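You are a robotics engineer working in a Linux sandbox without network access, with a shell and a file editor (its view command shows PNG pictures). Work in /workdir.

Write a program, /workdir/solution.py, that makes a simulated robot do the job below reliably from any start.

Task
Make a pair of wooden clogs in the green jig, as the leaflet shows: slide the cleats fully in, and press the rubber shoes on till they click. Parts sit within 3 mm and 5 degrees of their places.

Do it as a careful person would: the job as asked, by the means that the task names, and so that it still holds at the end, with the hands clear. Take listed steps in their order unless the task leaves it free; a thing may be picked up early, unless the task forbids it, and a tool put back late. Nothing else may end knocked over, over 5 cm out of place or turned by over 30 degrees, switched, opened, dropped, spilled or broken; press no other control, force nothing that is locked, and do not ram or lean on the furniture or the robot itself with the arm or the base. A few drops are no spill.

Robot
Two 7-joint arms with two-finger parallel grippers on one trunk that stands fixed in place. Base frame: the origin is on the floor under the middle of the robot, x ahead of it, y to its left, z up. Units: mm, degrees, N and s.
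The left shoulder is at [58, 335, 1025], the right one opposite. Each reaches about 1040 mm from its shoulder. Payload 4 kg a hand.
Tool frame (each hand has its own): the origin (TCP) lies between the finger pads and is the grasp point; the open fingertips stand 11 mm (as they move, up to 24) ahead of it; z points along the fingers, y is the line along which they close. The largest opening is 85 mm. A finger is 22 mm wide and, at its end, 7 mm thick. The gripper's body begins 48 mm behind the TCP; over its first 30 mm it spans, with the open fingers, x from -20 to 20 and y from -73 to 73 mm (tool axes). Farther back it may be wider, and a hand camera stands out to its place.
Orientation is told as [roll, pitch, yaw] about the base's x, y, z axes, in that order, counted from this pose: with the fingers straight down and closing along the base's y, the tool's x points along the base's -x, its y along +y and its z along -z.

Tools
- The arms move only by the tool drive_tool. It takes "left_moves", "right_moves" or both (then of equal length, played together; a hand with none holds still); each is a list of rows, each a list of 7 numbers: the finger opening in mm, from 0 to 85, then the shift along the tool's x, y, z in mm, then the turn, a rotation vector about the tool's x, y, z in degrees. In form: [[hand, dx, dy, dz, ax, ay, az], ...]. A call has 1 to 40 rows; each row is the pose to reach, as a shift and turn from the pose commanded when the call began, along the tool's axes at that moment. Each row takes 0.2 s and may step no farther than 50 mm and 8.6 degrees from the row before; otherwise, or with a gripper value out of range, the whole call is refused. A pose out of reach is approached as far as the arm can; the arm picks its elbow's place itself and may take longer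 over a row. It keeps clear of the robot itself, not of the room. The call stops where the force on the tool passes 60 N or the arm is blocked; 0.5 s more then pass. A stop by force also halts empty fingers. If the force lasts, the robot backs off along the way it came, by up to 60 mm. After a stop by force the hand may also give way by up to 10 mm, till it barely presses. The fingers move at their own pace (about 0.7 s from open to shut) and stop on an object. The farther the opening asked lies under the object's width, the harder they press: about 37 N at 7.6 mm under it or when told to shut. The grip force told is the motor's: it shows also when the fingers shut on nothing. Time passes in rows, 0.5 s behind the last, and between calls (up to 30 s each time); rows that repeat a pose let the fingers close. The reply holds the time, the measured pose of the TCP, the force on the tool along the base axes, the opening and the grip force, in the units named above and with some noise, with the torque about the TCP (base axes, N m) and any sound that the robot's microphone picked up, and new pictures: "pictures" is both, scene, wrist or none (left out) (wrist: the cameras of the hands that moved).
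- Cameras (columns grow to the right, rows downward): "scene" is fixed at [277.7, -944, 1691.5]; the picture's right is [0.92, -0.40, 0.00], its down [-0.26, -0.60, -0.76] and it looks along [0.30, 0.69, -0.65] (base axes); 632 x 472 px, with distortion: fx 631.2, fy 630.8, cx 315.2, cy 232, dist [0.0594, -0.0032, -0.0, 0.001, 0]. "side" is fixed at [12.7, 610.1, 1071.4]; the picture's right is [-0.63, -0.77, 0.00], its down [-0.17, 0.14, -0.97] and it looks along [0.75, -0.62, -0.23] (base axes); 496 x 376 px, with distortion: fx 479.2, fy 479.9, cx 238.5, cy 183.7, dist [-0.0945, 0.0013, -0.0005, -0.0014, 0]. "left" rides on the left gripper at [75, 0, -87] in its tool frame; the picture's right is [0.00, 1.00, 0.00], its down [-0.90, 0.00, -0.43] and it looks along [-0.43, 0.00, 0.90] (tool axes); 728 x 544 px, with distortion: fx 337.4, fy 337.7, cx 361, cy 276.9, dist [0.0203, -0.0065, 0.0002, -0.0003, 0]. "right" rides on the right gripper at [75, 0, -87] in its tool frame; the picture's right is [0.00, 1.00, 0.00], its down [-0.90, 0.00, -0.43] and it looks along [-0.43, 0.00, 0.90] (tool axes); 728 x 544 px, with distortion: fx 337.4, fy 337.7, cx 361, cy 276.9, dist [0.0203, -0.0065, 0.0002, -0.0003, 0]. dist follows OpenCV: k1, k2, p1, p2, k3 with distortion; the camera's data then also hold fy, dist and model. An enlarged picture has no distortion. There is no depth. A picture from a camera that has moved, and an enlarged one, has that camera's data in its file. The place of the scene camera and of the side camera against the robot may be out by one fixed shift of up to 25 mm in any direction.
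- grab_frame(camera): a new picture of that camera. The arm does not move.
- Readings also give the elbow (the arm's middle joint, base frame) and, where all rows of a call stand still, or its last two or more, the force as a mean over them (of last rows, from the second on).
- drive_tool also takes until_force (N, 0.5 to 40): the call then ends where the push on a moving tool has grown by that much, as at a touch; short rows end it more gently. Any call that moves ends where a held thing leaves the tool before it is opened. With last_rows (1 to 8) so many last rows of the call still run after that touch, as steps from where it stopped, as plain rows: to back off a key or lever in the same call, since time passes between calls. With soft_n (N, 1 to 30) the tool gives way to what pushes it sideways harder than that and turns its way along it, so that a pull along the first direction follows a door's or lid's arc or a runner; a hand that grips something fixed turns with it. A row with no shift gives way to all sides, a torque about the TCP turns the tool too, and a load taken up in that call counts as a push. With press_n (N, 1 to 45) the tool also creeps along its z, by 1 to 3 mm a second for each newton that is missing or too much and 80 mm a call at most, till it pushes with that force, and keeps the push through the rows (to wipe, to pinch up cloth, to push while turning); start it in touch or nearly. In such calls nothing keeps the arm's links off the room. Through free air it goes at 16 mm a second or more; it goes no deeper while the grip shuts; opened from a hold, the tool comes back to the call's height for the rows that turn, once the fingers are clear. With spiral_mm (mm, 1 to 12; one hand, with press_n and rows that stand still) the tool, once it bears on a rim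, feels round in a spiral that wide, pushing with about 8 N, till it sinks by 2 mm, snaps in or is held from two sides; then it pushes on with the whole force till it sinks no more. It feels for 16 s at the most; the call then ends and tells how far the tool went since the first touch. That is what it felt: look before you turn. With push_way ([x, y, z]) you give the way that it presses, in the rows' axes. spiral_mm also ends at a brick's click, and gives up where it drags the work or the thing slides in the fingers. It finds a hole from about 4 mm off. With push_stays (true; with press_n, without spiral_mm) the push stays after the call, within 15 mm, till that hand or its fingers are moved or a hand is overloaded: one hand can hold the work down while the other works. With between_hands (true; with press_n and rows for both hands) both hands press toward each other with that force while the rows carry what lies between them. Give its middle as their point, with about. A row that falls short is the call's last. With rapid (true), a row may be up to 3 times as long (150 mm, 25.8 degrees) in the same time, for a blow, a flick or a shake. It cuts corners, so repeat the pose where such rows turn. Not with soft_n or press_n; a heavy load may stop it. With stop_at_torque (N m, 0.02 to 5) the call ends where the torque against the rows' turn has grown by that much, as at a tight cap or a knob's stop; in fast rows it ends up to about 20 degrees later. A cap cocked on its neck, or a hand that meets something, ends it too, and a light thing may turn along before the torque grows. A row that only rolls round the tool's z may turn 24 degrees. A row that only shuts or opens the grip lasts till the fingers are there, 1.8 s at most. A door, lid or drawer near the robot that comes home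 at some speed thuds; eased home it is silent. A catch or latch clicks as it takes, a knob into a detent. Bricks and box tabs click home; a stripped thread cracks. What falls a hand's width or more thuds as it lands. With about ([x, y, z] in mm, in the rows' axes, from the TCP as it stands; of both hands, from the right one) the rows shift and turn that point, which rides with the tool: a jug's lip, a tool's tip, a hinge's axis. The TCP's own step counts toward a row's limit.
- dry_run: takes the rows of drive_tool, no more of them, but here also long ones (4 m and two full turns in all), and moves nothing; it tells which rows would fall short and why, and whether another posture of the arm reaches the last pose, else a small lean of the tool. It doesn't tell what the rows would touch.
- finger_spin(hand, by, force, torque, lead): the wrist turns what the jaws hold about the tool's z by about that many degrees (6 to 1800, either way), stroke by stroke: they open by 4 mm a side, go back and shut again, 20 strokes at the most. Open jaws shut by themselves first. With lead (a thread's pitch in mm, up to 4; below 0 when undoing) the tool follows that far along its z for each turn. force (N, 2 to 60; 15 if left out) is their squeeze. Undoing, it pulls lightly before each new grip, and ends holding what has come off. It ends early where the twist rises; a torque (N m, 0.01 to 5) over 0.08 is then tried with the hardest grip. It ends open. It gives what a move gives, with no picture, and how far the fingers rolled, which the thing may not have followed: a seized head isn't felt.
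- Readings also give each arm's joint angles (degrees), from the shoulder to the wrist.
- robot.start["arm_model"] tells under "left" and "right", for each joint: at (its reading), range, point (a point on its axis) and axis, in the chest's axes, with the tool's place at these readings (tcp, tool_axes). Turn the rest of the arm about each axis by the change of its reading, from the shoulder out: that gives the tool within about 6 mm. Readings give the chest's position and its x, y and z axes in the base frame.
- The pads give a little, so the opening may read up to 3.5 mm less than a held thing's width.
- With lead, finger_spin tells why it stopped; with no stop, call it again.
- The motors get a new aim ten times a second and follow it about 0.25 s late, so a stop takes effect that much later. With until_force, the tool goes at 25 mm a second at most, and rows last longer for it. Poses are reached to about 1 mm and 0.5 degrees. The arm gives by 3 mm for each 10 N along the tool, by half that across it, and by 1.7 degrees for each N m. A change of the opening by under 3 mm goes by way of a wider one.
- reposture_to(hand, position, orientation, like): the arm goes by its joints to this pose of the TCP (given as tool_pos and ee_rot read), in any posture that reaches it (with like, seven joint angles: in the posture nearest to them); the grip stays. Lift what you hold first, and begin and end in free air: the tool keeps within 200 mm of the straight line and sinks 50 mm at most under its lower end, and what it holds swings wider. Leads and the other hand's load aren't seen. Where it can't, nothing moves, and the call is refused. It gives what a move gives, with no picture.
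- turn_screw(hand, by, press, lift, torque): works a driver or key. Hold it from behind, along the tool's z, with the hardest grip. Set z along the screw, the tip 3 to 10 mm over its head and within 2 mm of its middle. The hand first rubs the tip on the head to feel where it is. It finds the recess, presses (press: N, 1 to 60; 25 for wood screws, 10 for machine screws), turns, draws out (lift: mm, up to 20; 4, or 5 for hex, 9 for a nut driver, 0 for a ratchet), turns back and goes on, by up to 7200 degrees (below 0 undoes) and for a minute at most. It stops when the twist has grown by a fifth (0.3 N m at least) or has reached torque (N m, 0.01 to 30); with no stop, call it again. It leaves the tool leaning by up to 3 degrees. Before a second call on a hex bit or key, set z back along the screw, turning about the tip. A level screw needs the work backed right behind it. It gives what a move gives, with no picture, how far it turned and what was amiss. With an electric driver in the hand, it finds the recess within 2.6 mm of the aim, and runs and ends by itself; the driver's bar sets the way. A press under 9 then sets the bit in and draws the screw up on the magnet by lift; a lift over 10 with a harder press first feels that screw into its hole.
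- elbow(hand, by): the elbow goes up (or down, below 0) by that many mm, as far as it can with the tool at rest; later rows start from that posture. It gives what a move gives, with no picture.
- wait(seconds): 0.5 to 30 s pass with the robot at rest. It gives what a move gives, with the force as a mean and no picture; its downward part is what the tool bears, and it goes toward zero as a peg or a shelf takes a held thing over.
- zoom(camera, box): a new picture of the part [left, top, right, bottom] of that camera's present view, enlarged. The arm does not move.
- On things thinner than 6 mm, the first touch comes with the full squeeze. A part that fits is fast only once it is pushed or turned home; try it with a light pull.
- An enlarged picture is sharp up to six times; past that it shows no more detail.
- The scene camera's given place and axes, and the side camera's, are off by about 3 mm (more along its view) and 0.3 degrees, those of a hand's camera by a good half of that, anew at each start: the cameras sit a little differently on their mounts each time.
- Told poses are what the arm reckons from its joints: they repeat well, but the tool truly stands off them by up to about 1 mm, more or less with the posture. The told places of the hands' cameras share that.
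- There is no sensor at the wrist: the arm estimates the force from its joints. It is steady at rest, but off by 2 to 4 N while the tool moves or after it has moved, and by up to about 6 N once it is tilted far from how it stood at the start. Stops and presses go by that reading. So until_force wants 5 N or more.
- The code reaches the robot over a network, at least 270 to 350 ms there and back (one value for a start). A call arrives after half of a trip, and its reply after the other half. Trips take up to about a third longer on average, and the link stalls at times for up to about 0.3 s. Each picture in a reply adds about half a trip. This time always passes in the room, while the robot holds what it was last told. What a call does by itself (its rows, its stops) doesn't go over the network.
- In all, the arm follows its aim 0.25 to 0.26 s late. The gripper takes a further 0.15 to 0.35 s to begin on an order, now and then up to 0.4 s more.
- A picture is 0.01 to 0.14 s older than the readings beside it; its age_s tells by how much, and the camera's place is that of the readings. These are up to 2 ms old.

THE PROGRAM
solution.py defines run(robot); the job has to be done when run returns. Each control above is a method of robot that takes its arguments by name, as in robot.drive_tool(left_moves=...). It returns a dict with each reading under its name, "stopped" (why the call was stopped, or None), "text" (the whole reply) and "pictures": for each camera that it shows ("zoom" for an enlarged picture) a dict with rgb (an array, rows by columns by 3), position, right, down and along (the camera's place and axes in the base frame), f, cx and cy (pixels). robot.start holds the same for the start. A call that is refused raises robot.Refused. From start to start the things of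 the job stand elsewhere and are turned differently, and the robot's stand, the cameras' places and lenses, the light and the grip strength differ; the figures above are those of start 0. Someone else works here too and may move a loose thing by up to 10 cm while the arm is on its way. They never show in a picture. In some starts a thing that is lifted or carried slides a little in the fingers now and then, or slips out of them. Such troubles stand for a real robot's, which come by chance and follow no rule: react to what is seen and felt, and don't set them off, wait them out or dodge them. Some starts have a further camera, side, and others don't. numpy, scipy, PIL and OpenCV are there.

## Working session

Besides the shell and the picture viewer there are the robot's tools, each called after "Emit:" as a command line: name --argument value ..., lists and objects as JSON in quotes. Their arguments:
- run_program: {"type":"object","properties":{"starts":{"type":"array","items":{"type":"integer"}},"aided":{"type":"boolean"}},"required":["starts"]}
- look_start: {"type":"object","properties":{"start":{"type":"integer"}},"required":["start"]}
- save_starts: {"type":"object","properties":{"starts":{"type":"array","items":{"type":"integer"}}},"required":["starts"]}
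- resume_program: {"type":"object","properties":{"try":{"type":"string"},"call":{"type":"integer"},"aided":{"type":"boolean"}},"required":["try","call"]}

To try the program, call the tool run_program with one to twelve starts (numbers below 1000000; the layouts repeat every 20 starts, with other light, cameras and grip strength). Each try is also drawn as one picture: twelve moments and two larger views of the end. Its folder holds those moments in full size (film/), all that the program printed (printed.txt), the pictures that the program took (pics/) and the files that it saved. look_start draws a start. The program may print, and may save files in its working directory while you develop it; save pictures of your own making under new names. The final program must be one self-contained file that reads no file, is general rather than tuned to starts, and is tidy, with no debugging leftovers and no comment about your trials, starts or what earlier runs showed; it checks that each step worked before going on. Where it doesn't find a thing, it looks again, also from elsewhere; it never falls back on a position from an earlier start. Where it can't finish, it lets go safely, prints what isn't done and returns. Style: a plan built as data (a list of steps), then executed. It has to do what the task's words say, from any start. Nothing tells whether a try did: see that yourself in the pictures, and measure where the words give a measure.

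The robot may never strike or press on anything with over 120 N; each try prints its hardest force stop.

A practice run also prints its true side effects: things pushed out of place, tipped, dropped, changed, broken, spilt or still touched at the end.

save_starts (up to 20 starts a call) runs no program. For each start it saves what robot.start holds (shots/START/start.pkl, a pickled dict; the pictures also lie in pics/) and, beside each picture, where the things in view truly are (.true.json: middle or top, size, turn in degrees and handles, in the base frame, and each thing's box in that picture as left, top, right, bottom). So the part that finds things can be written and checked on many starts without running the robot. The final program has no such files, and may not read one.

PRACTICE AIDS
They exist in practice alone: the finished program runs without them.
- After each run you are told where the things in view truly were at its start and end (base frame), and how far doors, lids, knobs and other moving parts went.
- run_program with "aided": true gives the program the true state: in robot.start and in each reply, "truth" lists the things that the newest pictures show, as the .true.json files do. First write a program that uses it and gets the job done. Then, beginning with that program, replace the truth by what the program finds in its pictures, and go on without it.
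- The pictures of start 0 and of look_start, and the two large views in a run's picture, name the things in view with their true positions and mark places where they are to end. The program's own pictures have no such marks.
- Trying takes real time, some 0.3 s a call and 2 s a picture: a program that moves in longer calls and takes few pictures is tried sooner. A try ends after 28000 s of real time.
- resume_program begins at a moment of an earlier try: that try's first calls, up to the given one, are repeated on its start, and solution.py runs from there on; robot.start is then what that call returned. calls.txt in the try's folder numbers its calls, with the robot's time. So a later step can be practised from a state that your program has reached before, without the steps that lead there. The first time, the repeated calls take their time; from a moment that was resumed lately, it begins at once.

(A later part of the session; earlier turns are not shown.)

View /tmp/m.png

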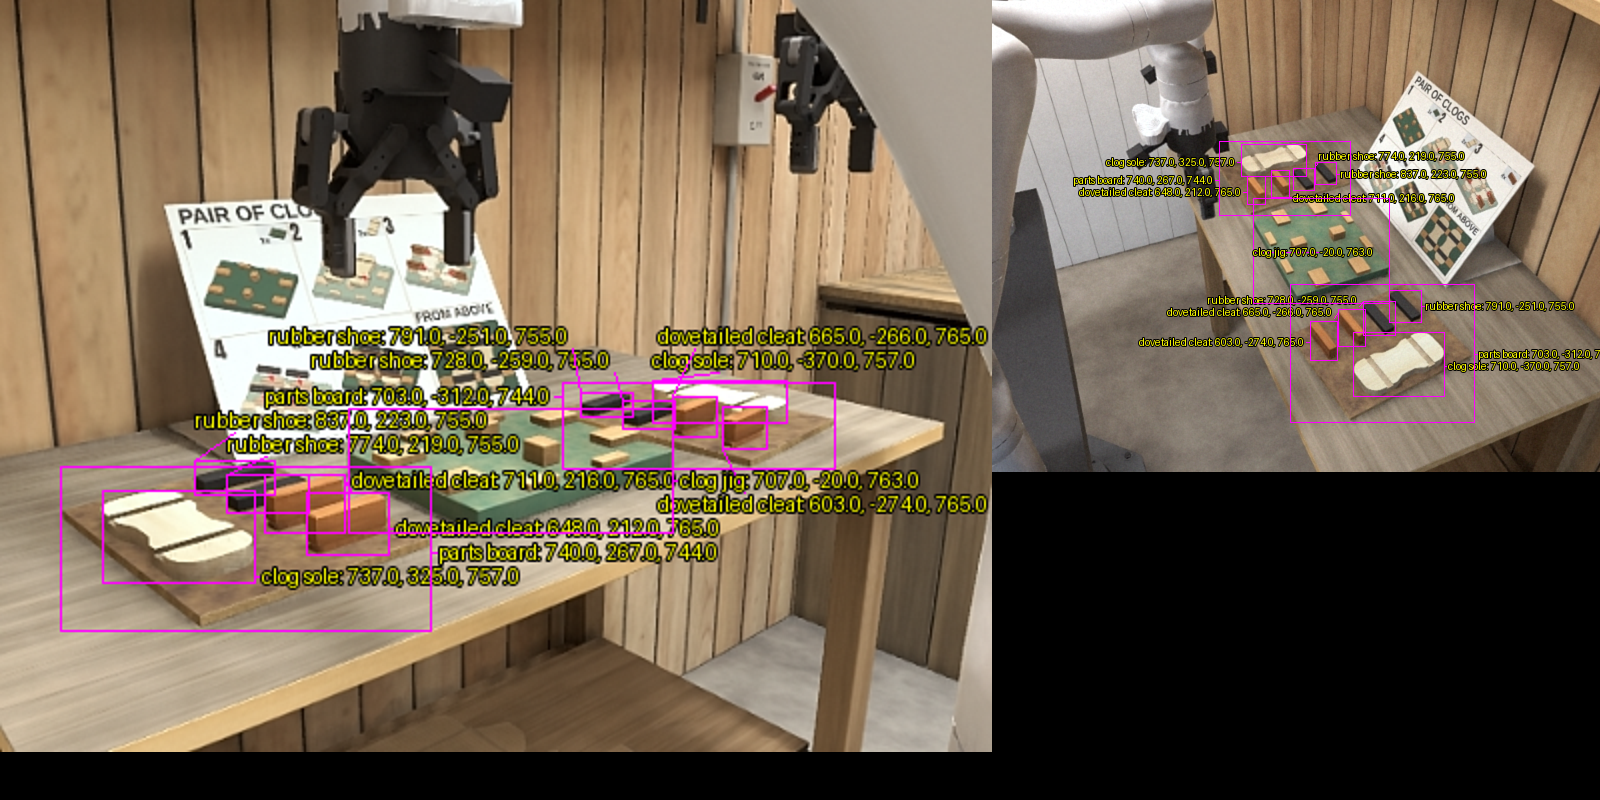

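```bash
cd /workdir && ls && cat build.sh && wc -l src/*.py && cat src/a_geom.py
```

```text
body.py
build.sh
dev.py
dims.py
kin.py
lib0.py
mkstate.py
mont.py
pics
runs
shots
solution.py
src
src_v1
start0
summ.py
t1.py
t2.py
t3.py
t4.py
t5.py
t6.py
t7.py
t8.py
vis0.py
#!/bin/sh
# usage: build.sh [state.pkl]
cd /workdir; cat src/[a-z]_*.py > solution.py
if [ -n "$1" ]; then python3 - "$1" <<'PY' >> solution.py
import sys,pickle,base64,os
d=pickle.load(open(sys.argv[1],'rb')); d['call']=int(os.path.basename(sys.argv[1])[1:-4])
print("import base64\nRESUME = pickle.loads(base64.b64decode(%r))"%base64.b64encode(pickle.dumps(d)))
PY
fi
python3 -c "import solution"
  210 src/a_geom.py
  218 src/b_vision.py
  132 src/c_hand.py
  378 src/d_job.py
   58 src/z_debug.py
  996 total
"""Assembles a pair of clogs in the green jig: soles in, cleats slid home, rubber shoes pressed on.

Everything is located by fitting 3-D edge models to the pictures of the hand cameras. The hands
work with the camera on the far side and lean toward the robot, so that a held part and its place
show in one picture. Poses are 4x4 matrices; units are mm, degrees and N.
"""
from collections import namedtuple
from itertools import product

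import cv2
import numpy as np
from scipy.spatial.transform import Rotation

X, Y, Z = np.eye(3)
inv = np.linalg.inv


# ---------------------------------------------------------------- poses

def shift(x=0.0, y=0.0, z=0.0):
    pose = np.eye(4)
    pose[:3, 3] = x, y, z
    return pose


def turn(rotvec):
    pose = np.eye(4)
    pose[:3, :3] = Rotation.from_rotvec(rotvec, degrees=True).as_matrix()
    return pose


def from_step(step):
    """The pose for a shift and a rotation vector."""
    return shift(*step[:3]) @ turn(step[3:])


def to_step(pose):
    return np.r_[pose[:3, 3], Rotation.from_matrix(pose[:3, :3]).as_rotvec(degrees=True)]


def apply(pose, points):
    return np.asarray(points, float) @ pose[:3, :3].T + pose[:3, 3]


def level(pose):
    """The pose with its tilt taken out."""
    return shift(*pose[:3, 3]) @ turn(Z * np.degrees(np.arctan2(pose[1, 0], pose[0, 0])))


def at_height(pose, z):
    return shift(z=z - pose[2, 3]) @ pose


def gap(a, b):
    """The distance and the angle between two poses."""
    step = to_step(inv(a) @ b)
    return np.linalg.norm(step[:3]), np.linalg.norm(step[3:])


def between(a, b, share):
    pose = a @ turn(share * to_step(inv(a) @ b)[3:])
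    pose[:3, 3] = a[:3, 3] + share * (b[:3, 3] - a[:3, 3])
    return pose


def around(pose, *choices):
    """The poses for every mix of the choices along and about its six axes, the nearest first."""
    return [pose @ from_step(step) for step in sorted(product(*choices), key=np.linalg.norm)]


def unit(vectors):
    return vectors / np.maximum(np.linalg.norm(vectors, axis=-1, keepdims=True), 1e-9)


def dot(a, b):
    return (a * b).sum(-1)


# ---------------------------------------------------------------- shapes

def box(x0, x1, y0, y1, z0, z1):
    """A solid, as its pose and half sizes."""
    low, high = np.array([x0, y0, z0], float), np.array([x1, y1, z1], float)
    return shift(*(low + high) / 2), abs(high - low) / 2


def placed(pose, solids):
    return [(pose @ middle, half) for middle, half in solids]


def rectangle(x0, x1, y0, y1):
    (x0, x1), (y0, y1) = sorted((x0, x1)), sorted((y0, y1))
    return [(x0, y0), (x1, y0), (x1, y1), (x0, y1)]


def rim(outline, z, upper=90, lower=0, faint=False):
    """The edges of a counter-clockwise outline, between faces whose normals rise by these angles."""
    edges = []
    for a, b in zip(outline, [*outline[1:], outline[0]]):
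        out = unit(np.array([b[1] - a[1], a[0] - b[0], 0.0]))
        normals = [out * np.cos(rise) + Z * np.sin(rise) for rise in np.radians([upper, lower])]
        edges.append((np.r_[a, z], np.r_[b, z], *normals, faint))
    return edges


class Shape:
    """Points along the edges of a thing, and the solids that it is made of."""

    def __init__(self, edges, solids, spacing=2.5):
        rows = []
        for a, b, first, second, faint in edges:
            length = np.linalg.norm(b - a)
            inset = min(0.5, 2.0 / length)
            for k in np.linspace(inset, 1 - inset, max(1, round(length / spacing) - 1)):
                rows.append((a + k * (b - a), (b - a) / length, first, second, faint))
        self.points, self.ways, self.first, self.second, self.faint = map(np.array, zip(*rows))
        self.solids = solids


# The jig's frame lies on the table under its middle; x runs along the soles, y along the cleats.
PLATE_TOP, RUNWAY_TOP, END_STOP_TOP, CENTRE_STOP_TOP = 24.0, 34.0, 32.0, 46.0
NEST_Y, GROOVE_X = 47.6, 46.0
# A part's frame lies under its middle; the fingers close along its y.
SOLE_HEIGHT, GROOVE_FLOOR, CLEAT_HEIGHT, SHOE_HEIGHT = 16.0, 10.0, 32.0, 13.0


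def jig_shape():
    blocks = [(-104.9, 104.9, -129.9, 129.9, 0, PLATE_TOP)]
    for i in (-1, 1):
        x = i * GROOVE_X
        blocks.append((x - 14.85, x + 14.85, -11.85, 11.85, PLATE_TOP, CENTRE_STOP_TOP))
        for j in (-1, 1):
            y = j * NEST_Y
            blocks.append((x - 15.85, x + 15.85, j * 83.4, j * 128.0, PLATE_TOP, RUNWAY_TOP))
            blocks.append((i * 85.9, i * 100.8, y - 19.85, y + 19.85, PLATE_TOP, END_STOP_TOP))
    edges = [edge for block in blocks for edge in rim(rectangle(*block[:4]), block[5])]
    return Shape(edges, [box(*block) for block in blocks], spacing=4.0)


def sole_shape():
    arc = [(62.1 + 23 * np.cos(a), 12.1 + 23 * np.sin(a)) for a in np.radians(range(0, 91, 15))]
    end = [(51.9, -35.1), *[(x, -y) for x, y in arc[::-1]], *arc, (51.9, 35.1)]
    half = [(40.1, -35.1), (40.1, 35.1), (30, 35.1), (13.3, 27.85), (-13.3, 27.85), (-30, 35.1)]
    outlines = [end, [(-x, -y) for x, y in end], half + [(-x, -y) for x, y in half]]
    solids = [box(-76, 76, -28, 28, 0, SOLE_HEIGHT), box(-85, 85, -15, 15, 0, SOLE_HEIGHT),
              box(24, 69, -35, 35, 0, SOLE_HEIGHT), box(-69, -24, -35, 35, 0, SOLE_HEIGHT)]
    return Shape([edge for outline in outlines for edge in rim(outline, SOLE_HEIGHT)], solids)


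def cleat_shape():
    edges = (rim(rectangle(-8, 8, -35, 35), CLEAT_HEIGHT - 1.5, 45, 0)
             + rim(rectangle(-6.5, 6.5, -33.5, 33.5), CLEAT_HEIGHT, 90, 45, faint=True)
             + rim(rectangle(-8, 8, -35, 35), 6.5, 0, -90, faint=True)[1::2]
             + rim(rectangle(-7.8, 7.8, -33, 33), 0.3, 0, -90)[1::2])
    return Shape(edges, [box(-8, 8, -35, 35, 0, CLEAT_HEIGHT)], spacing=2.0)


def shoe_shape():
    outline = rectangle(-10.55, 10.55, -37.65, 37.65)
    edges = rim(outline, SHOE_HEIGHT) + rim(outline, 0.2, 0, -90)
    return Shape(edges, [box(-11, 11, -38, 38, 0, SHOE_HEIGHT)], spacing=2.0)


JIG, SOLE, CLEAT, SHOE = jig_shape(), sole_shape(), cleat_shape(), shoe_shape()


# ---------------------------------------------------------------- the gripper, in the tool frame

FULLY_OPEN = 85.0
CAMERA_MOUNT = np.array([[0, -0.9029, -0.4299, 75.0], [1, 0, 0, 0],
                         [0, -0.4299, 0.9029, -87.0], [0, 0, 0, 1]])


def fingertip(opening):
    """How far the fingertips stand ahead of the TCP: they swing forward as they close."""
    sine = 0.643 - (FULLY_OPEN - opening) / 114.3
    return 11.0 + 57.15 * (np.sqrt(1 - sine * sine) - 0.766)


def link(a, b, width, thickness):
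    """A bar between two points (y, z) of the fingers' plane."""
    (y0, z0), (y1, z1) = a, b
    pose = shift(0, (y0 + y1) / 2, (z0 + z1) / 2) @ turn(X * np.degrees(np.arctan2(y0 - y1, z1 - z0)))
    return pose, np.array([width, thickness, np.hypot(y1 - y0, z1 - z0) + thickness]) / 2


def gripper_solids(opening):
    inner, tip = opening / 2, fingertip(opening)
    finger = [box(-11, 11, inner, inner + 7.5, tip - 38, tip),
              box(-8, 8, inner + 7, inner + 14, tip - 45, tip - 12),
              link((inner + 8, tip - 44), (inner + 25, tip - 50), 17, 12),
              link((inner + 7, tip - 45), (12.7, -78), 39, 12),
              link((inner + 25, tip - 50), (inner * 0.6 + 38, -88), 27, 12)]
    return finger + placed(turn(Z * 180), finger) + [box(-37, 37, -22, 22, -140, -61)]


def pads_shape():
    """The edges of the open finger pads that the hand camera sees."""
    inner, tip = FULLY_OPEN / 2, fingertip(FULLY_OPEN)
    edges = []
    for j in (-1, 1):
        lines = [((-6, inner, tip), (6, inner, tip), -j * Y, Z),
                 ((-11, inner, tip - 32), (-11, inner, tip - 6), -j * Y, -X),
                 ((9.6, inner - 0.5, tip - 1.5), (9.6, inner + 8, tip - 1.5), X, Z)]
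        edges += [(np.multiply(a, (1, j, 1)), np.multiply(b, (1, j, 1)), *normals, False)
                  for a, b, *normals in lines]
    return Shape(edges, [], spacing=0.7)


PADS = pads_shape()
```

```bash
cd /workdir && cat src/b_vision.py
```

```text
# ---------------------------------------------------------------- pictures

def hidden(points, eye, solids, margin):
    """Which points have a solid, grown by the margin, between them and the eye."""
    mask = np.zeros(len(points), bool)
    for pose, half in solids:
        start = (points - pose[:3, 3]) @ pose[:3, :3]
        way = (eye - pose[:3, 3]) @ pose[:3, :3] - start
        way[abs(way) < 1e-9] = 1e-9
        a, b = (-half - margin - start) / way, (half + margin - start) / way
        mask |= np.maximum(np.minimum(a, b).max(1), 0) < np.minimum(np.maximum(a, b).min(1), 1)
    return mask


class Fit:
    """A fitted pose, the share of its visible edges that the picture bears out, and their number."""

    def __init__(self, pose, support, count):
        self.pose, self.support, self.count = pose, support, count

    def good(self, support=0.65, count=25):
        return self.support >= support and self.count >= count


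class View:
    """A picture of a hand camera, with the camera's pose and the gripper that stands in its way."""

    def __init__(self, picture, camera, gripper):
        self.image = picture["rgb"].astype(np.float32)
        self.camera, self.eye, self.gripper = camera, camera[:3, 3], gripper
        self.focal = np.array([picture["f"], picture.get("fy", picture["f"])])
        self.centre = np.array([picture["cx"], picture["cy"]])
        self.distortion = picture.get("dist", np.zeros(5))
        self.size = np.array(self.image.shape[1::-1])

    def project(self, points):
        local = (points - self.eye) @ self.camera[:3, :3]
        x, y = np.moveaxis(local[..., :2] / np.maximum(local[..., 2:], 1.0), -1, 0).clip(-2, 2)
        k1, k2, p1, p2, k3 = self.distortion
        r2 = x * x + y * y
        radial = 1 + r2 * (k1 + r2 * (k2 + r2 * k3))
        bent = [x * radial + 2 * p1 * x * y + p2 * (r2 + 2 * x * x),
                y * radial + 2 * p2 * x * y + p1 * (r2 + 2 * y * y)]
        return np.stack(bent, -1) * self.focal + self.centre

    def colours(self, pixels):
        """The colours at a grid of pixel positions."""
        pixels = pixels.astype(np.float32)
        return cv2.remap(self.image, pixels[..., 0], pixels[..., 1], cv2.INTER_CUBIC,
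                         borderMode=cv2.BORDER_REPLICATE).clip(0, 255)

    def in_frame(self, pixels):
        return ((pixels > 4) & (pixels < self.size - 5)).all(-1)

    def shows(self, points, solids=(), margin=1.5):
        return self.in_frame(self.project(points)) & ~hidden(points, self.eye, [*self.gripper, *solids], margin)

    def edge_points(self, shape, pose, solids=(), margin=1.5):
        """The visible edge points of a shape: where they are, their pixels, and the edges' normals there."""
        points = apply(pose, shape.points)
        sight = unit(self.eye - points) @ pose[:3, :3]
        facing = np.sort([dot(shape.first, sight), dot(shape.second, sight)], axis=0)
        near = np.linalg.norm(self.eye - points, axis=1) < 0.55 * self.focal[0]
        # An edge is left out where the one beside it would blur into it.
        clear = np.where(shape.second[:, 2] < -0.5, facing[1] > 0.15, facing[1] > 0) & (near | ~shape.faint)
        keep = np.flatnonzero(clear)
        keep = keep[self.shows(points[keep], solids, margin)]
        if len(shape.solids) > 1:
            keep = keep[~hidden(points[keep], self.eye, placed(pose, shape.solids), -0.4)]
        points = points[keep]
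        pixels = self.project(points)
        along = unit(self.project(points + 0.2 * shape.ways[keep] @ pose[:3, :3].T) - pixels)
        return points, pixels, along[:, ::-1] * (1, -1)

    def nearest_edges(self, pixels, normals, reach):
        """How far along each normal the picture's edge lies, and whether there is one."""
        steps = np.arange(-reach - 1.5, reach + 1.6, 0.25)
        lines = pixels[:, None] + steps[:, None] * normals[:, None]
        along = normals[:, None, ::-1] * (1, -1)
        profile = sum(self.colours(lines + k * along) for k in (-2, -0.7, 0.7, 2)) / 4
        slope = np.linalg.norm(profile[:, 6:] - profile[:, :-6], axis=2)
        level = profile[:, 3:-3].mean(2)
        before, here, after = slope[:, :-2], slope[:, 1:-1], slope[:, 2:]
        steps = steps[4:-4]
        peaks = (here >= before) & (here > after) & (here > 3 + 0.03 * level[:, 1:-1])
        merit = peaks * np.sqrt(here) * np.exp(-(steps / reach) ** 2)
        rows, best = np.arange(len(pixels)), merit.argmax(1)
        a, b, c = before[rows, best], here[rows, best], after[rows, best]
        return steps[best] + 0.125 * np.clip((a - c) / np.minimum(a - 2 * b + c, -1e-6), -2, 2), merit.max(1) > 0

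    def fit(self, shape, start, spread, solids=(), margin=1.5, reaches=(7, 5, 3, 2, 1.5), prior=None):
        """Moves a shape onto the picture's edges.

        spread is how far the pose may be from the prior (else the start), along and about its axes.
        """
        pose, prior = start, start if prior is None else prior
        stiffness = 1 / np.array(spread, float) ** 2
        for reach in reaches:
            points, pixels, normals = self.edge_points(shape, pose, solids, margin)
            if len(points) < 6:
                return Fit(pose, 0.0, 0)
            offsets, found = self.nearest_edges(pixels, normals, reach)
            own = apply(inv(pose), points)
            slopes = np.stack([dot(self.project(apply(pose @ from_step(0.01 * step), own)) - pixels, normals)
                               for step in np.eye(6)], 1) / 0.01
            away, step = to_step(inv(prior) @ pose), np.zeros(6)
            for scale in (0.6, 0.4, 0.25, 0.25):
                weights = found / (1 + ((offsets - slopes @ step) / (scale * reach)) ** 2)
                weighted = slopes.T * weights
                step = np.linalg.solve(weighted @ slopes + np.diag(stiffness), weighted @ offsets - stiffness * away)
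            pose = pose @ from_step(step)
        # The edges that fix x and those that fix y count alike, however many there are of each.
        agree, fix_x = found & (abs(offsets - slopes @ step) < 0.8), abs(slopes[:, 0]) > abs(slopes[:, 1])
        shares = [agree[group].mean() for group in (fix_x, ~fix_x) if group.sum() > 2]
        return Fit(pose, sum(shares) / 2, len(points))

    def best_fit(self, shape, starts, spread, enough, **options):
        """The best fit from these starts; one that stays at the first start is believed more readily."""
        best, best_merit = None, -1.0
        for start in starts:
            fit = self.fit(shape, start, spread, **options)
            merit = fit.support * fit.good(0) - 0.1 * (max(gap(fit.pose, starts[0])) > 1.8)
            if merit > best_merit:
                best, best_merit = fit, merit
            if best_merit >= enough:
                break
        return best

    def tints(self, colours, table):
        """Brightness, redness and yellowness against the table's colour, on a log scale."""
        red, green, blue = np.moveaxis(np.log((colours + 8) / (table + 8)), -1, 0)
        return green, red - green, green - blue

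    def plane(self, centre, radius, scale):
        """The picture laid on a level plane: its points, their colours, and which of them show."""
        steps = np.arange(-radius, radius + scale / 2, scale)
        points = np.stack([*np.meshgrid(steps, steps, indexing="ij"), np.zeros((len(steps),) * 2)], -1) + centre
        shown = self.shows(points.reshape(-1, 3), margin=2.5).reshape(points.shape[:2])
        return points, self.colours(self.project(points)), shown

    def search(self, shape, height, centre, radius, likeness, most=4, scale=1.5):
        """Rough level poses of a shape near the centre, by its edges at this height and by its colour."""
        points, colours, shown = self.plane(centre + Z * height, radius, scale)
        smooth = cv2.GaussianBlur(np.log(colours + 25), (0, 0), 0.7)
        down, across = np.gradient(smooth, axis=(0, 1))
        edge = ((down + 1j * across) ** 2).sum(-1)
        edge *= shown * np.minimum(np.sqrt(abs(edge)) / 0.08, 1) / (abs(edge) + 1e-9)
        maps = [cv2.GaussianBlur(part.astype(np.float32), (0, 0), 0.8) for part in (edge.real, edge.imag)]
        like = (likeness(colours) * shown).astype(np.float32)
        chosen = (abs(shape.points[:, 2] - height) < 2) & ~shape.faint
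        outline, ways = shape.points[chosen], shape.ways[chosen]
        span = np.linalg.norm(outline[:, :2], axis=1).max()
        half, yaws, scores = int(span / scale) + 2, np.arange(-90, 90, min(5.0, 250 / span)), []
        for yaw in yaws:
            cells = (apply(turn(Z * yaw), outline)[:, :2] / scale).round().astype(np.int32) + half
            normals = -(apply(turn(Z * yaw), ways) @ (1, 1j, 0)) ** 2
            kernel, inside = np.zeros((2 * half + 1,) * 2, complex), np.zeros((2 * half + 1,) * 2, np.float32)
            np.add.at(kernel, tuple(cells.T), normals / len(cells))
            cv2.fillConvexPoly(inside, cv2.convexHull(cells[:, ::-1].copy()), 1.0)
            match = [cv2.filter2D(image, -1, weights.astype(np.float32), borderType=cv2.BORDER_CONSTANT)
                     for image, weights in zip([*maps, like], (kernel.real, kernel.imag, inside / inside.sum()))]
            scores.append((match[0] + match[1]) * match[2])
        scores, poses = np.array(scores), []
        while len(poses) < most and scores.max() > 0.1:
            k, i, j = np.unravel_index(scores.argmax(), scores.shape)
            poses.append(shift(*points[i, j] - Z * height) @ turn(Z * yaws[k]))
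            scores[:, np.linalg.norm(points - points[i, j], axis=-1) < 12] = 0
        return poses


def ramp(value, low, high):
    return np.clip((value - low) / (high - low), 0, 1)


def greenness(colours):
    red, green, blue = np.moveaxis(np.log(colours + 8), -1, 0)
    return ramp(green - red, -0.03, 0.03) * ramp(green - blue, 0.0, 0.08)


def find_jig(view):
    """The jig's pose from one picture: the largest green patch gives its distance by its known size."""
    green = cv2.morphologyEx((greenness(cv2.blur(view.image, (5, 5))) > 0.5).astype(np.uint8),
                             cv2.MORPH_OPEN, np.ones((5, 5), np.uint8))
    patches = cv2.findContours(green, cv2.RETR_EXTERNAL, cv2.CHAIN_APPROX_SIMPLE)[0]
    for patch in sorted(patches, key=cv2.contourArea, reverse=True)[:3]:
        pixels = cv2.convexHull(patch)[:, 0]
        rays = np.c_[(pixels - view.centre) / view.focal, np.ones(len(pixels))] @ view.camera[:3, :3].T
        if len(rays) < 4 or rays[:, 2].max() > -0.2:
            continue
        middle, sides, _ = cv2.minAreaRect((rays[:, :2] / -rays[:, 2:]).astype(np.float32))
        depth = np.sqrt(JIG.solids[0][1][:2].prod() * 4 / np.prod(sides))
        centre = view.eye + depth * np.r_[middle, -1] - Z * PLATE_TOP
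        for start in view.search(JIG, RUNWAY_TOP, centre, 190, lambda colours: greenness(colours), most=2):
            fit = view.fit(JIG, start, (20, 20, 20, 0.2, 0.2, 5), reaches=(10, 8, 5, 3, 2, 1.5))
            if fit.good(0.75, 250):
                return fit.pose
    return None


def table_colour(view, jig):
    """The colour of the bare table round the jig, which tells the camera's colour cast."""
    _, colours, shown = view.plane(jig[:3, 3] - X * 135, 120, 4.0)
    strip = colours[27:34][shown[27:34]]
    return np.median(strip, axis=0)


def sole_likeness(light, red, yellow):
    return ramp(light, -0.4, -0.1) * ramp(red, 0.12, 0.06) * ramp(yellow, 0.17, 0.11)


def cleat_likeness(light, red, yellow):
    return ramp(red + yellow, 0.33, 0.45)


def shoe_likeness(light, red, yellow):
    return ramp(light, -0.05, -0.3) * ramp(red + yellow, 0.15, 0.03)
```

```bash
cd /workdir && cat src/c_hand.py src/z_debug.py dev.py
```

```text
# ---------------------------------------------------------------- hands

TOOL_DOWN = turn(Y * 180)
CAMERA_AHEAD = turn(X * 180)
FREE = np.inf


class Trouble(Exception):
    """Something went wrong that another attempt may put right."""


def leaning(lean):
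    """The tool's turn with its camera on the far side and the wrist leaning toward the robot."""
    return turn(-Y * lean) @ CAMERA_AHEAD


class Hand:
    """One arm with its gripper and camera.

    aim is the commanded pose and pose the measured one; load is a held part's pose in the tool frame.
    """

    def __init__(self, robot, side):
        self.robot, self.side, self.out = robot, side, 1 if side == "left" else -1
        self.read(robot.start)
        self.aim, self.grip, self.mount = self.pose, FULLY_OPEN, CAMERA_MOUNT
        self.load, self.clicked = None, False
        model = robot.start["arm_model"][side]
        chest = np.array(robot.start["chest axes"]).T
        joints = np.array(model["point"]) @ chest.T + robot.start["chest position"]
        self.shoulder = joints[1]
        self.arm_length = np.linalg.norm(joints[3] - joints[1]) + np.linalg.norm(joints[5] - joints[3])
        self.hand_length = np.linalg.norm(np.subtract(model["tcp"], model["point"][5]))
        self.roll_sign = np.sign(np.dot(model["axis"][6], model["tool_axes"][2]))

    def read(self, reply):
        self.pose = shift(*reply[f"{self.side}_tool_pos"])
        self.pose[:3, :3] = Rotation.from_euler("xyz", reply[f"{self.side}_ee_rot"], degrees=True).as_matrix()
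        self.pose = self.pose @ TOOL_DOWN
        self.force = np.array(reply[f"{self.side}_wrist_force"])
        self.opening = reply[f"{self.side}_grip_width"]
        self.joints = reply[f"{self.side}_joint angles"]

    def stretch(self, pose):
        """How far the arm is stretched for this pose of the tool, as a share of its length."""
        return np.linalg.norm(apply(pose, -Z * self.hand_length) - self.shoulder) / self.arm_length

    def play(self, path, **options):
        """Plays poses as rows. Returns whether they ran to their end."""
        for first in range(0, len(path), 40):
            part, origin, opening = path[first:first + 40], self.aim, self.opening
            rows = [[self.grip, *map(float, to_step(inv(origin) @ pose))] for pose in part]
            reply = self.robot.drive_tool(**{f"{self.side}_moves": rows}, pictures="none", **options)
            self.read(reply)
            self.clicked |= any("snap" in line or "click" in line
                                for line in reply["text"].splitlines() if line.startswith("heard"))
            if "on the row's line" in reply["text"]:
                passed = [between(a, b, k) for a, b in zip([origin, *part], part) for k in np.linspace(0, 1, 21)]
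                self.aim = min(passed, key=lambda pose: sum(gap(pose, self.pose)))
            else:
                self.aim = self.pose if reply["stopped"] else part[-1]
            if self.load is not None and ("left the tool" in reply["text"] or self.opening < opening - 4):
                self.load = None
                raise Trouble("the part slipped out of the fingers")
            if reply["stopped"]:
                return False
        return True

    def move(self, *goals, pace=35.0, rest=1, **options):
        """Goes through the goals in straight lines, at no more than pace mm a row."""
        path = []
        for a, b in zip([self.aim, *goals], goals):
            distance, angle = gap(a, b)
            count = max(1, int(np.ceil(1.2 * max(distance / pace, angle / 8.0))))
            shares = np.arange(1, count + 1) / count
            path += [between(a, b, k) for k in shares - 0.03 * np.sin(2 * np.pi * shares)]
        return self.play(path + path[-1:] * rest, **options)

    def nudge(self, offset, **options):
        """Shifts the aim along the base's axes."""
        return self.move(shift(*offset) @ self.aim, **options)

    def travel(self, *goals, **options):
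        """A move through free air, after which the measured pose tells where the aim truly is."""
        arrived = self.move(*goals, **options)
        miss = max(gap(self.aim, self.pose))
        self.aim = between(self.aim, self.pose, 1.0 if miss > 2.5 else 0.25)
        if not arrived or miss > 10:
            raise Trouble(f"the {self.side} hand could not get where it was sent")

    def bring(self, *goals, **options):
        """Takes the held part through the goals, in free air."""
        self.travel(*(goal @ inv(self.load) for goal in goals), **options)

    def settle_on(self, goal, tolerance, tries=6):
        """Nudges the held part until it is within tolerance of the goal's axes: the joints stick a little."""
        for _ in range(tries):
            error = to_step(inv(goal) @ self.pose @ self.load)
            if (abs(error) < tolerance).all():
                break
            self.move(goal @ from_step(-0.7 * error * np.isfinite(tolerance)) @ inv(goal) @ self.aim)

    def relax(self):
        """Stops pressing: the aim goes back to where the tool is."""
        self.move(self.pose)

    def set_grip(self, opening):
        self.grip, self.load = float(np.clip(opening, 0, FULLY_OPEN)), None
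        self.play([self.aim])

    def face_camera_ahead(self):
        """Rolls the tool by half a turn, the way that takes the last joint toward its middle."""
        roll = to_step(inv(self.aim) @ CAMERA_AHEAD)[5]
        roll = min((roll, roll - np.sign(roll) * 360), key=lambda r: abs(self.joints[6] + self.roll_sign * r))
        self.play([self.aim @ turn(Z * roll * k / 9) for k in range(1, 6)])
        self.play([self.aim @ turn(Z * roll * k / 9) for k in range(1, 5)])

    def look(self):
        picture = self.robot.grab_frame(camera=self.side)["pictures"][self.side]
        return View(picture, self.pose @ self.mount, placed(self.pose, gripper_solids(self.opening)))

    def calibrate(self):
        """Finds how the camera sits on its mount, from the open finger pads in its picture."""
        view = self.look()
        view.gripper = []
        fit = view.fit(PADS, self.pose, (3, 3, 3, 0.01, 0.01, 0.15), reaches=(10, 8, 5, 3, 2, 1.5))
        log('calibrate', fit.support, (inv(fit.pose) @ view.camera)[:3, 3])
        if fit.good(0.8):
            self.mount = inv(fit.pose) @ view.camera
        return fit.good(0.8)


import pickle
from PIL import Image
np.set_printoptions(precision=2, suppress=True, linewidth=200)
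_n = [0, 0]
def log(*a): print(f'[{_n[1]}]', *a, flush=True)
def show(view, items, name, scale=2):
    im = cv2.resize(view.image.astype(np.uint8), None, fx=scale, fy=scale, interpolation=cv2.INTER_CUBIC)
    for shape, pose, *rest in items:
        P, uv, n = view.edge_points(shape, pose, *rest)
        if not len(P): continue
        off, found = view.nearest_edges(uv, n, 1.5)
        for u, ok in zip(uv, found & (abs(off) < .8)):
            cv2.circle(im, tuple(((u + .5) * scale - .5).round().astype(int)), 1, (0, 0, 255) if ok else (255, 0, 0), -1)
    _n[0] += 1
    Image.fromarray(im).save(f'v{_n[1]:03d}_{_n[0]:02d}_{name}.jpg', quality=88)
class Spy:
    def __init__(s, robot): s.Refused = robot.Refused; s.r = robot; s.start = robot.start; s.f = open('trace.txt', 'w')
    def __getattr__(s, name):
        def call(**k):
            r = getattr(s.r, name)(**k); _n[1] += 1
            if name == 'drive_tool':
                h = 'left' if 'left_moves' in k else 'right'
                extra = [l for l in r['text'].split('\n') if not l.startswith(('left_', 'right_', 'chest', 'time_s')) and 'joints allow' not in l]
                print(_n[1], r['time_s'], h, len(k[h + '_moves']), r[h + '_tool_pos'], r[h + '_ee_rot'], 'F', r[h + '_wrist_force'], 'M', r[h + '_moment'], r[h + '_grip_width'], r[h + '_finger_force'], r[h + '_joint angles'], extra, file=s.f, flush=True)
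                if extra and not all('as much as was asked' in e for e in extra): log('NOTE', extra)
            return r
        return call
_look = Hand.look
def look(self):
    v = _look(self)
    pickle.dump(dict(camera=v.camera, gripper=v.gripper, pose=self.pose, opening=self.opening, side=self.side, focal=v.focal, centre=v.centre, dist=v.distortion), open(f'c{_n[1]:03d}.pkl', 'wb'))
    return v
Hand.look = look
RESUME = None
_do, _prepare = Job.do, Job.prepare
def do(self, step):
    if step in self.fitted: return
    log('=====', describe(step))
    pickle.dump(dict(jig=self.jig, table={h.side: c for h, c in self.table.items()}, mount={s: h.mount for s, h in self.hands.items()}, aim={s: h.aim for s, h in self.hands.items()}, grip={s: h.grip for s, h in self.hands.items()},
                     fitted={PLAN.index(s): p for s, p in self.fitted.items()}, start={k: _start[0][k] for k in ('arm_model', 'chest axes', 'chest position')}), open(f's{_n[1]:03d}.pkl', 'wb'))
    _do(self, step)
def prepare(self):
    if not RESUME: return _prepare(self)
    self.jig = RESUME['jig']
    for s, h in self.hands.items():
        self.table[h], h.mount, h.aim, h.grip = RESUME['table'][s], RESUME['mount'][s], RESUME.get('aim', {}).get(s, h.pose), RESUME.get('grip', {}).get(s, h.opening)
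    self.fitted = {PLAN[i]: p for i, p in RESUME['fitted'].items()}
Job.do, Job.prepare = do, prepare
_run = run
_start = []
def run(robot):
    spy = Spy(robot)
    if RESUME:
        spy.start = {**RESUME['start'], **spy.start}; _n[1] = RESUME['call']
    _start.append(spy.start)
    _run(spy)
import pickle,json,os,sys,glob
from PIL import Image
for f in sorted(glob.glob('/workdir/src/[a-y]_*.py')): exec(compile(open(f).read(),f,'exec'))
np.set_printoptions(precision=2,suppress=True,linewidth=200)
def draw(view,items,scale=2):
    im=cv2.resize(view.image.astype(np.uint8),None,fx=scale,fy=scale,interpolation=cv2.INTER_CUBIC)
    for shape,pose,*rest in items:
        P,uv,n=view.edge_points(shape,pose,*rest)
        if not len(P): continue
        off,found=view.nearest_edges(uv,n,1.5)
        for u,ok in zip(uv,found&(abs(off)<.8)): cv2.circle(im,tuple(((u+.5)*scale-.5).round().astype(int)),1,(0,0,255) if ok else (255,0,0),-1)
    return im
def views(run):
    cs=sorted(glob.glob(f'/workdir/runs/{run}/c[0-9]*.pkl')); ps=[p for p in sorted(glob.glob(f'/workdir/runs/{run}/pics/*.png')) if not os.path.basename(p).startswith('000')]
    out={}
    for c,p in zip(cs,ps):
        d=pickle.load(open(c,'rb'))
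        pic=dict(rgb=np.array(Image.open(p).convert('RGB')),f=d['focal'][0],fy=d['focal'][1],cx=d['centre'][0],cy=d['centre'][1],dist=d['dist'])
        v=View(pic,d['camera'],d['gripper']); v.d=d; out[int(os.path.basename(c)[1:-4])]=v
    return out
```

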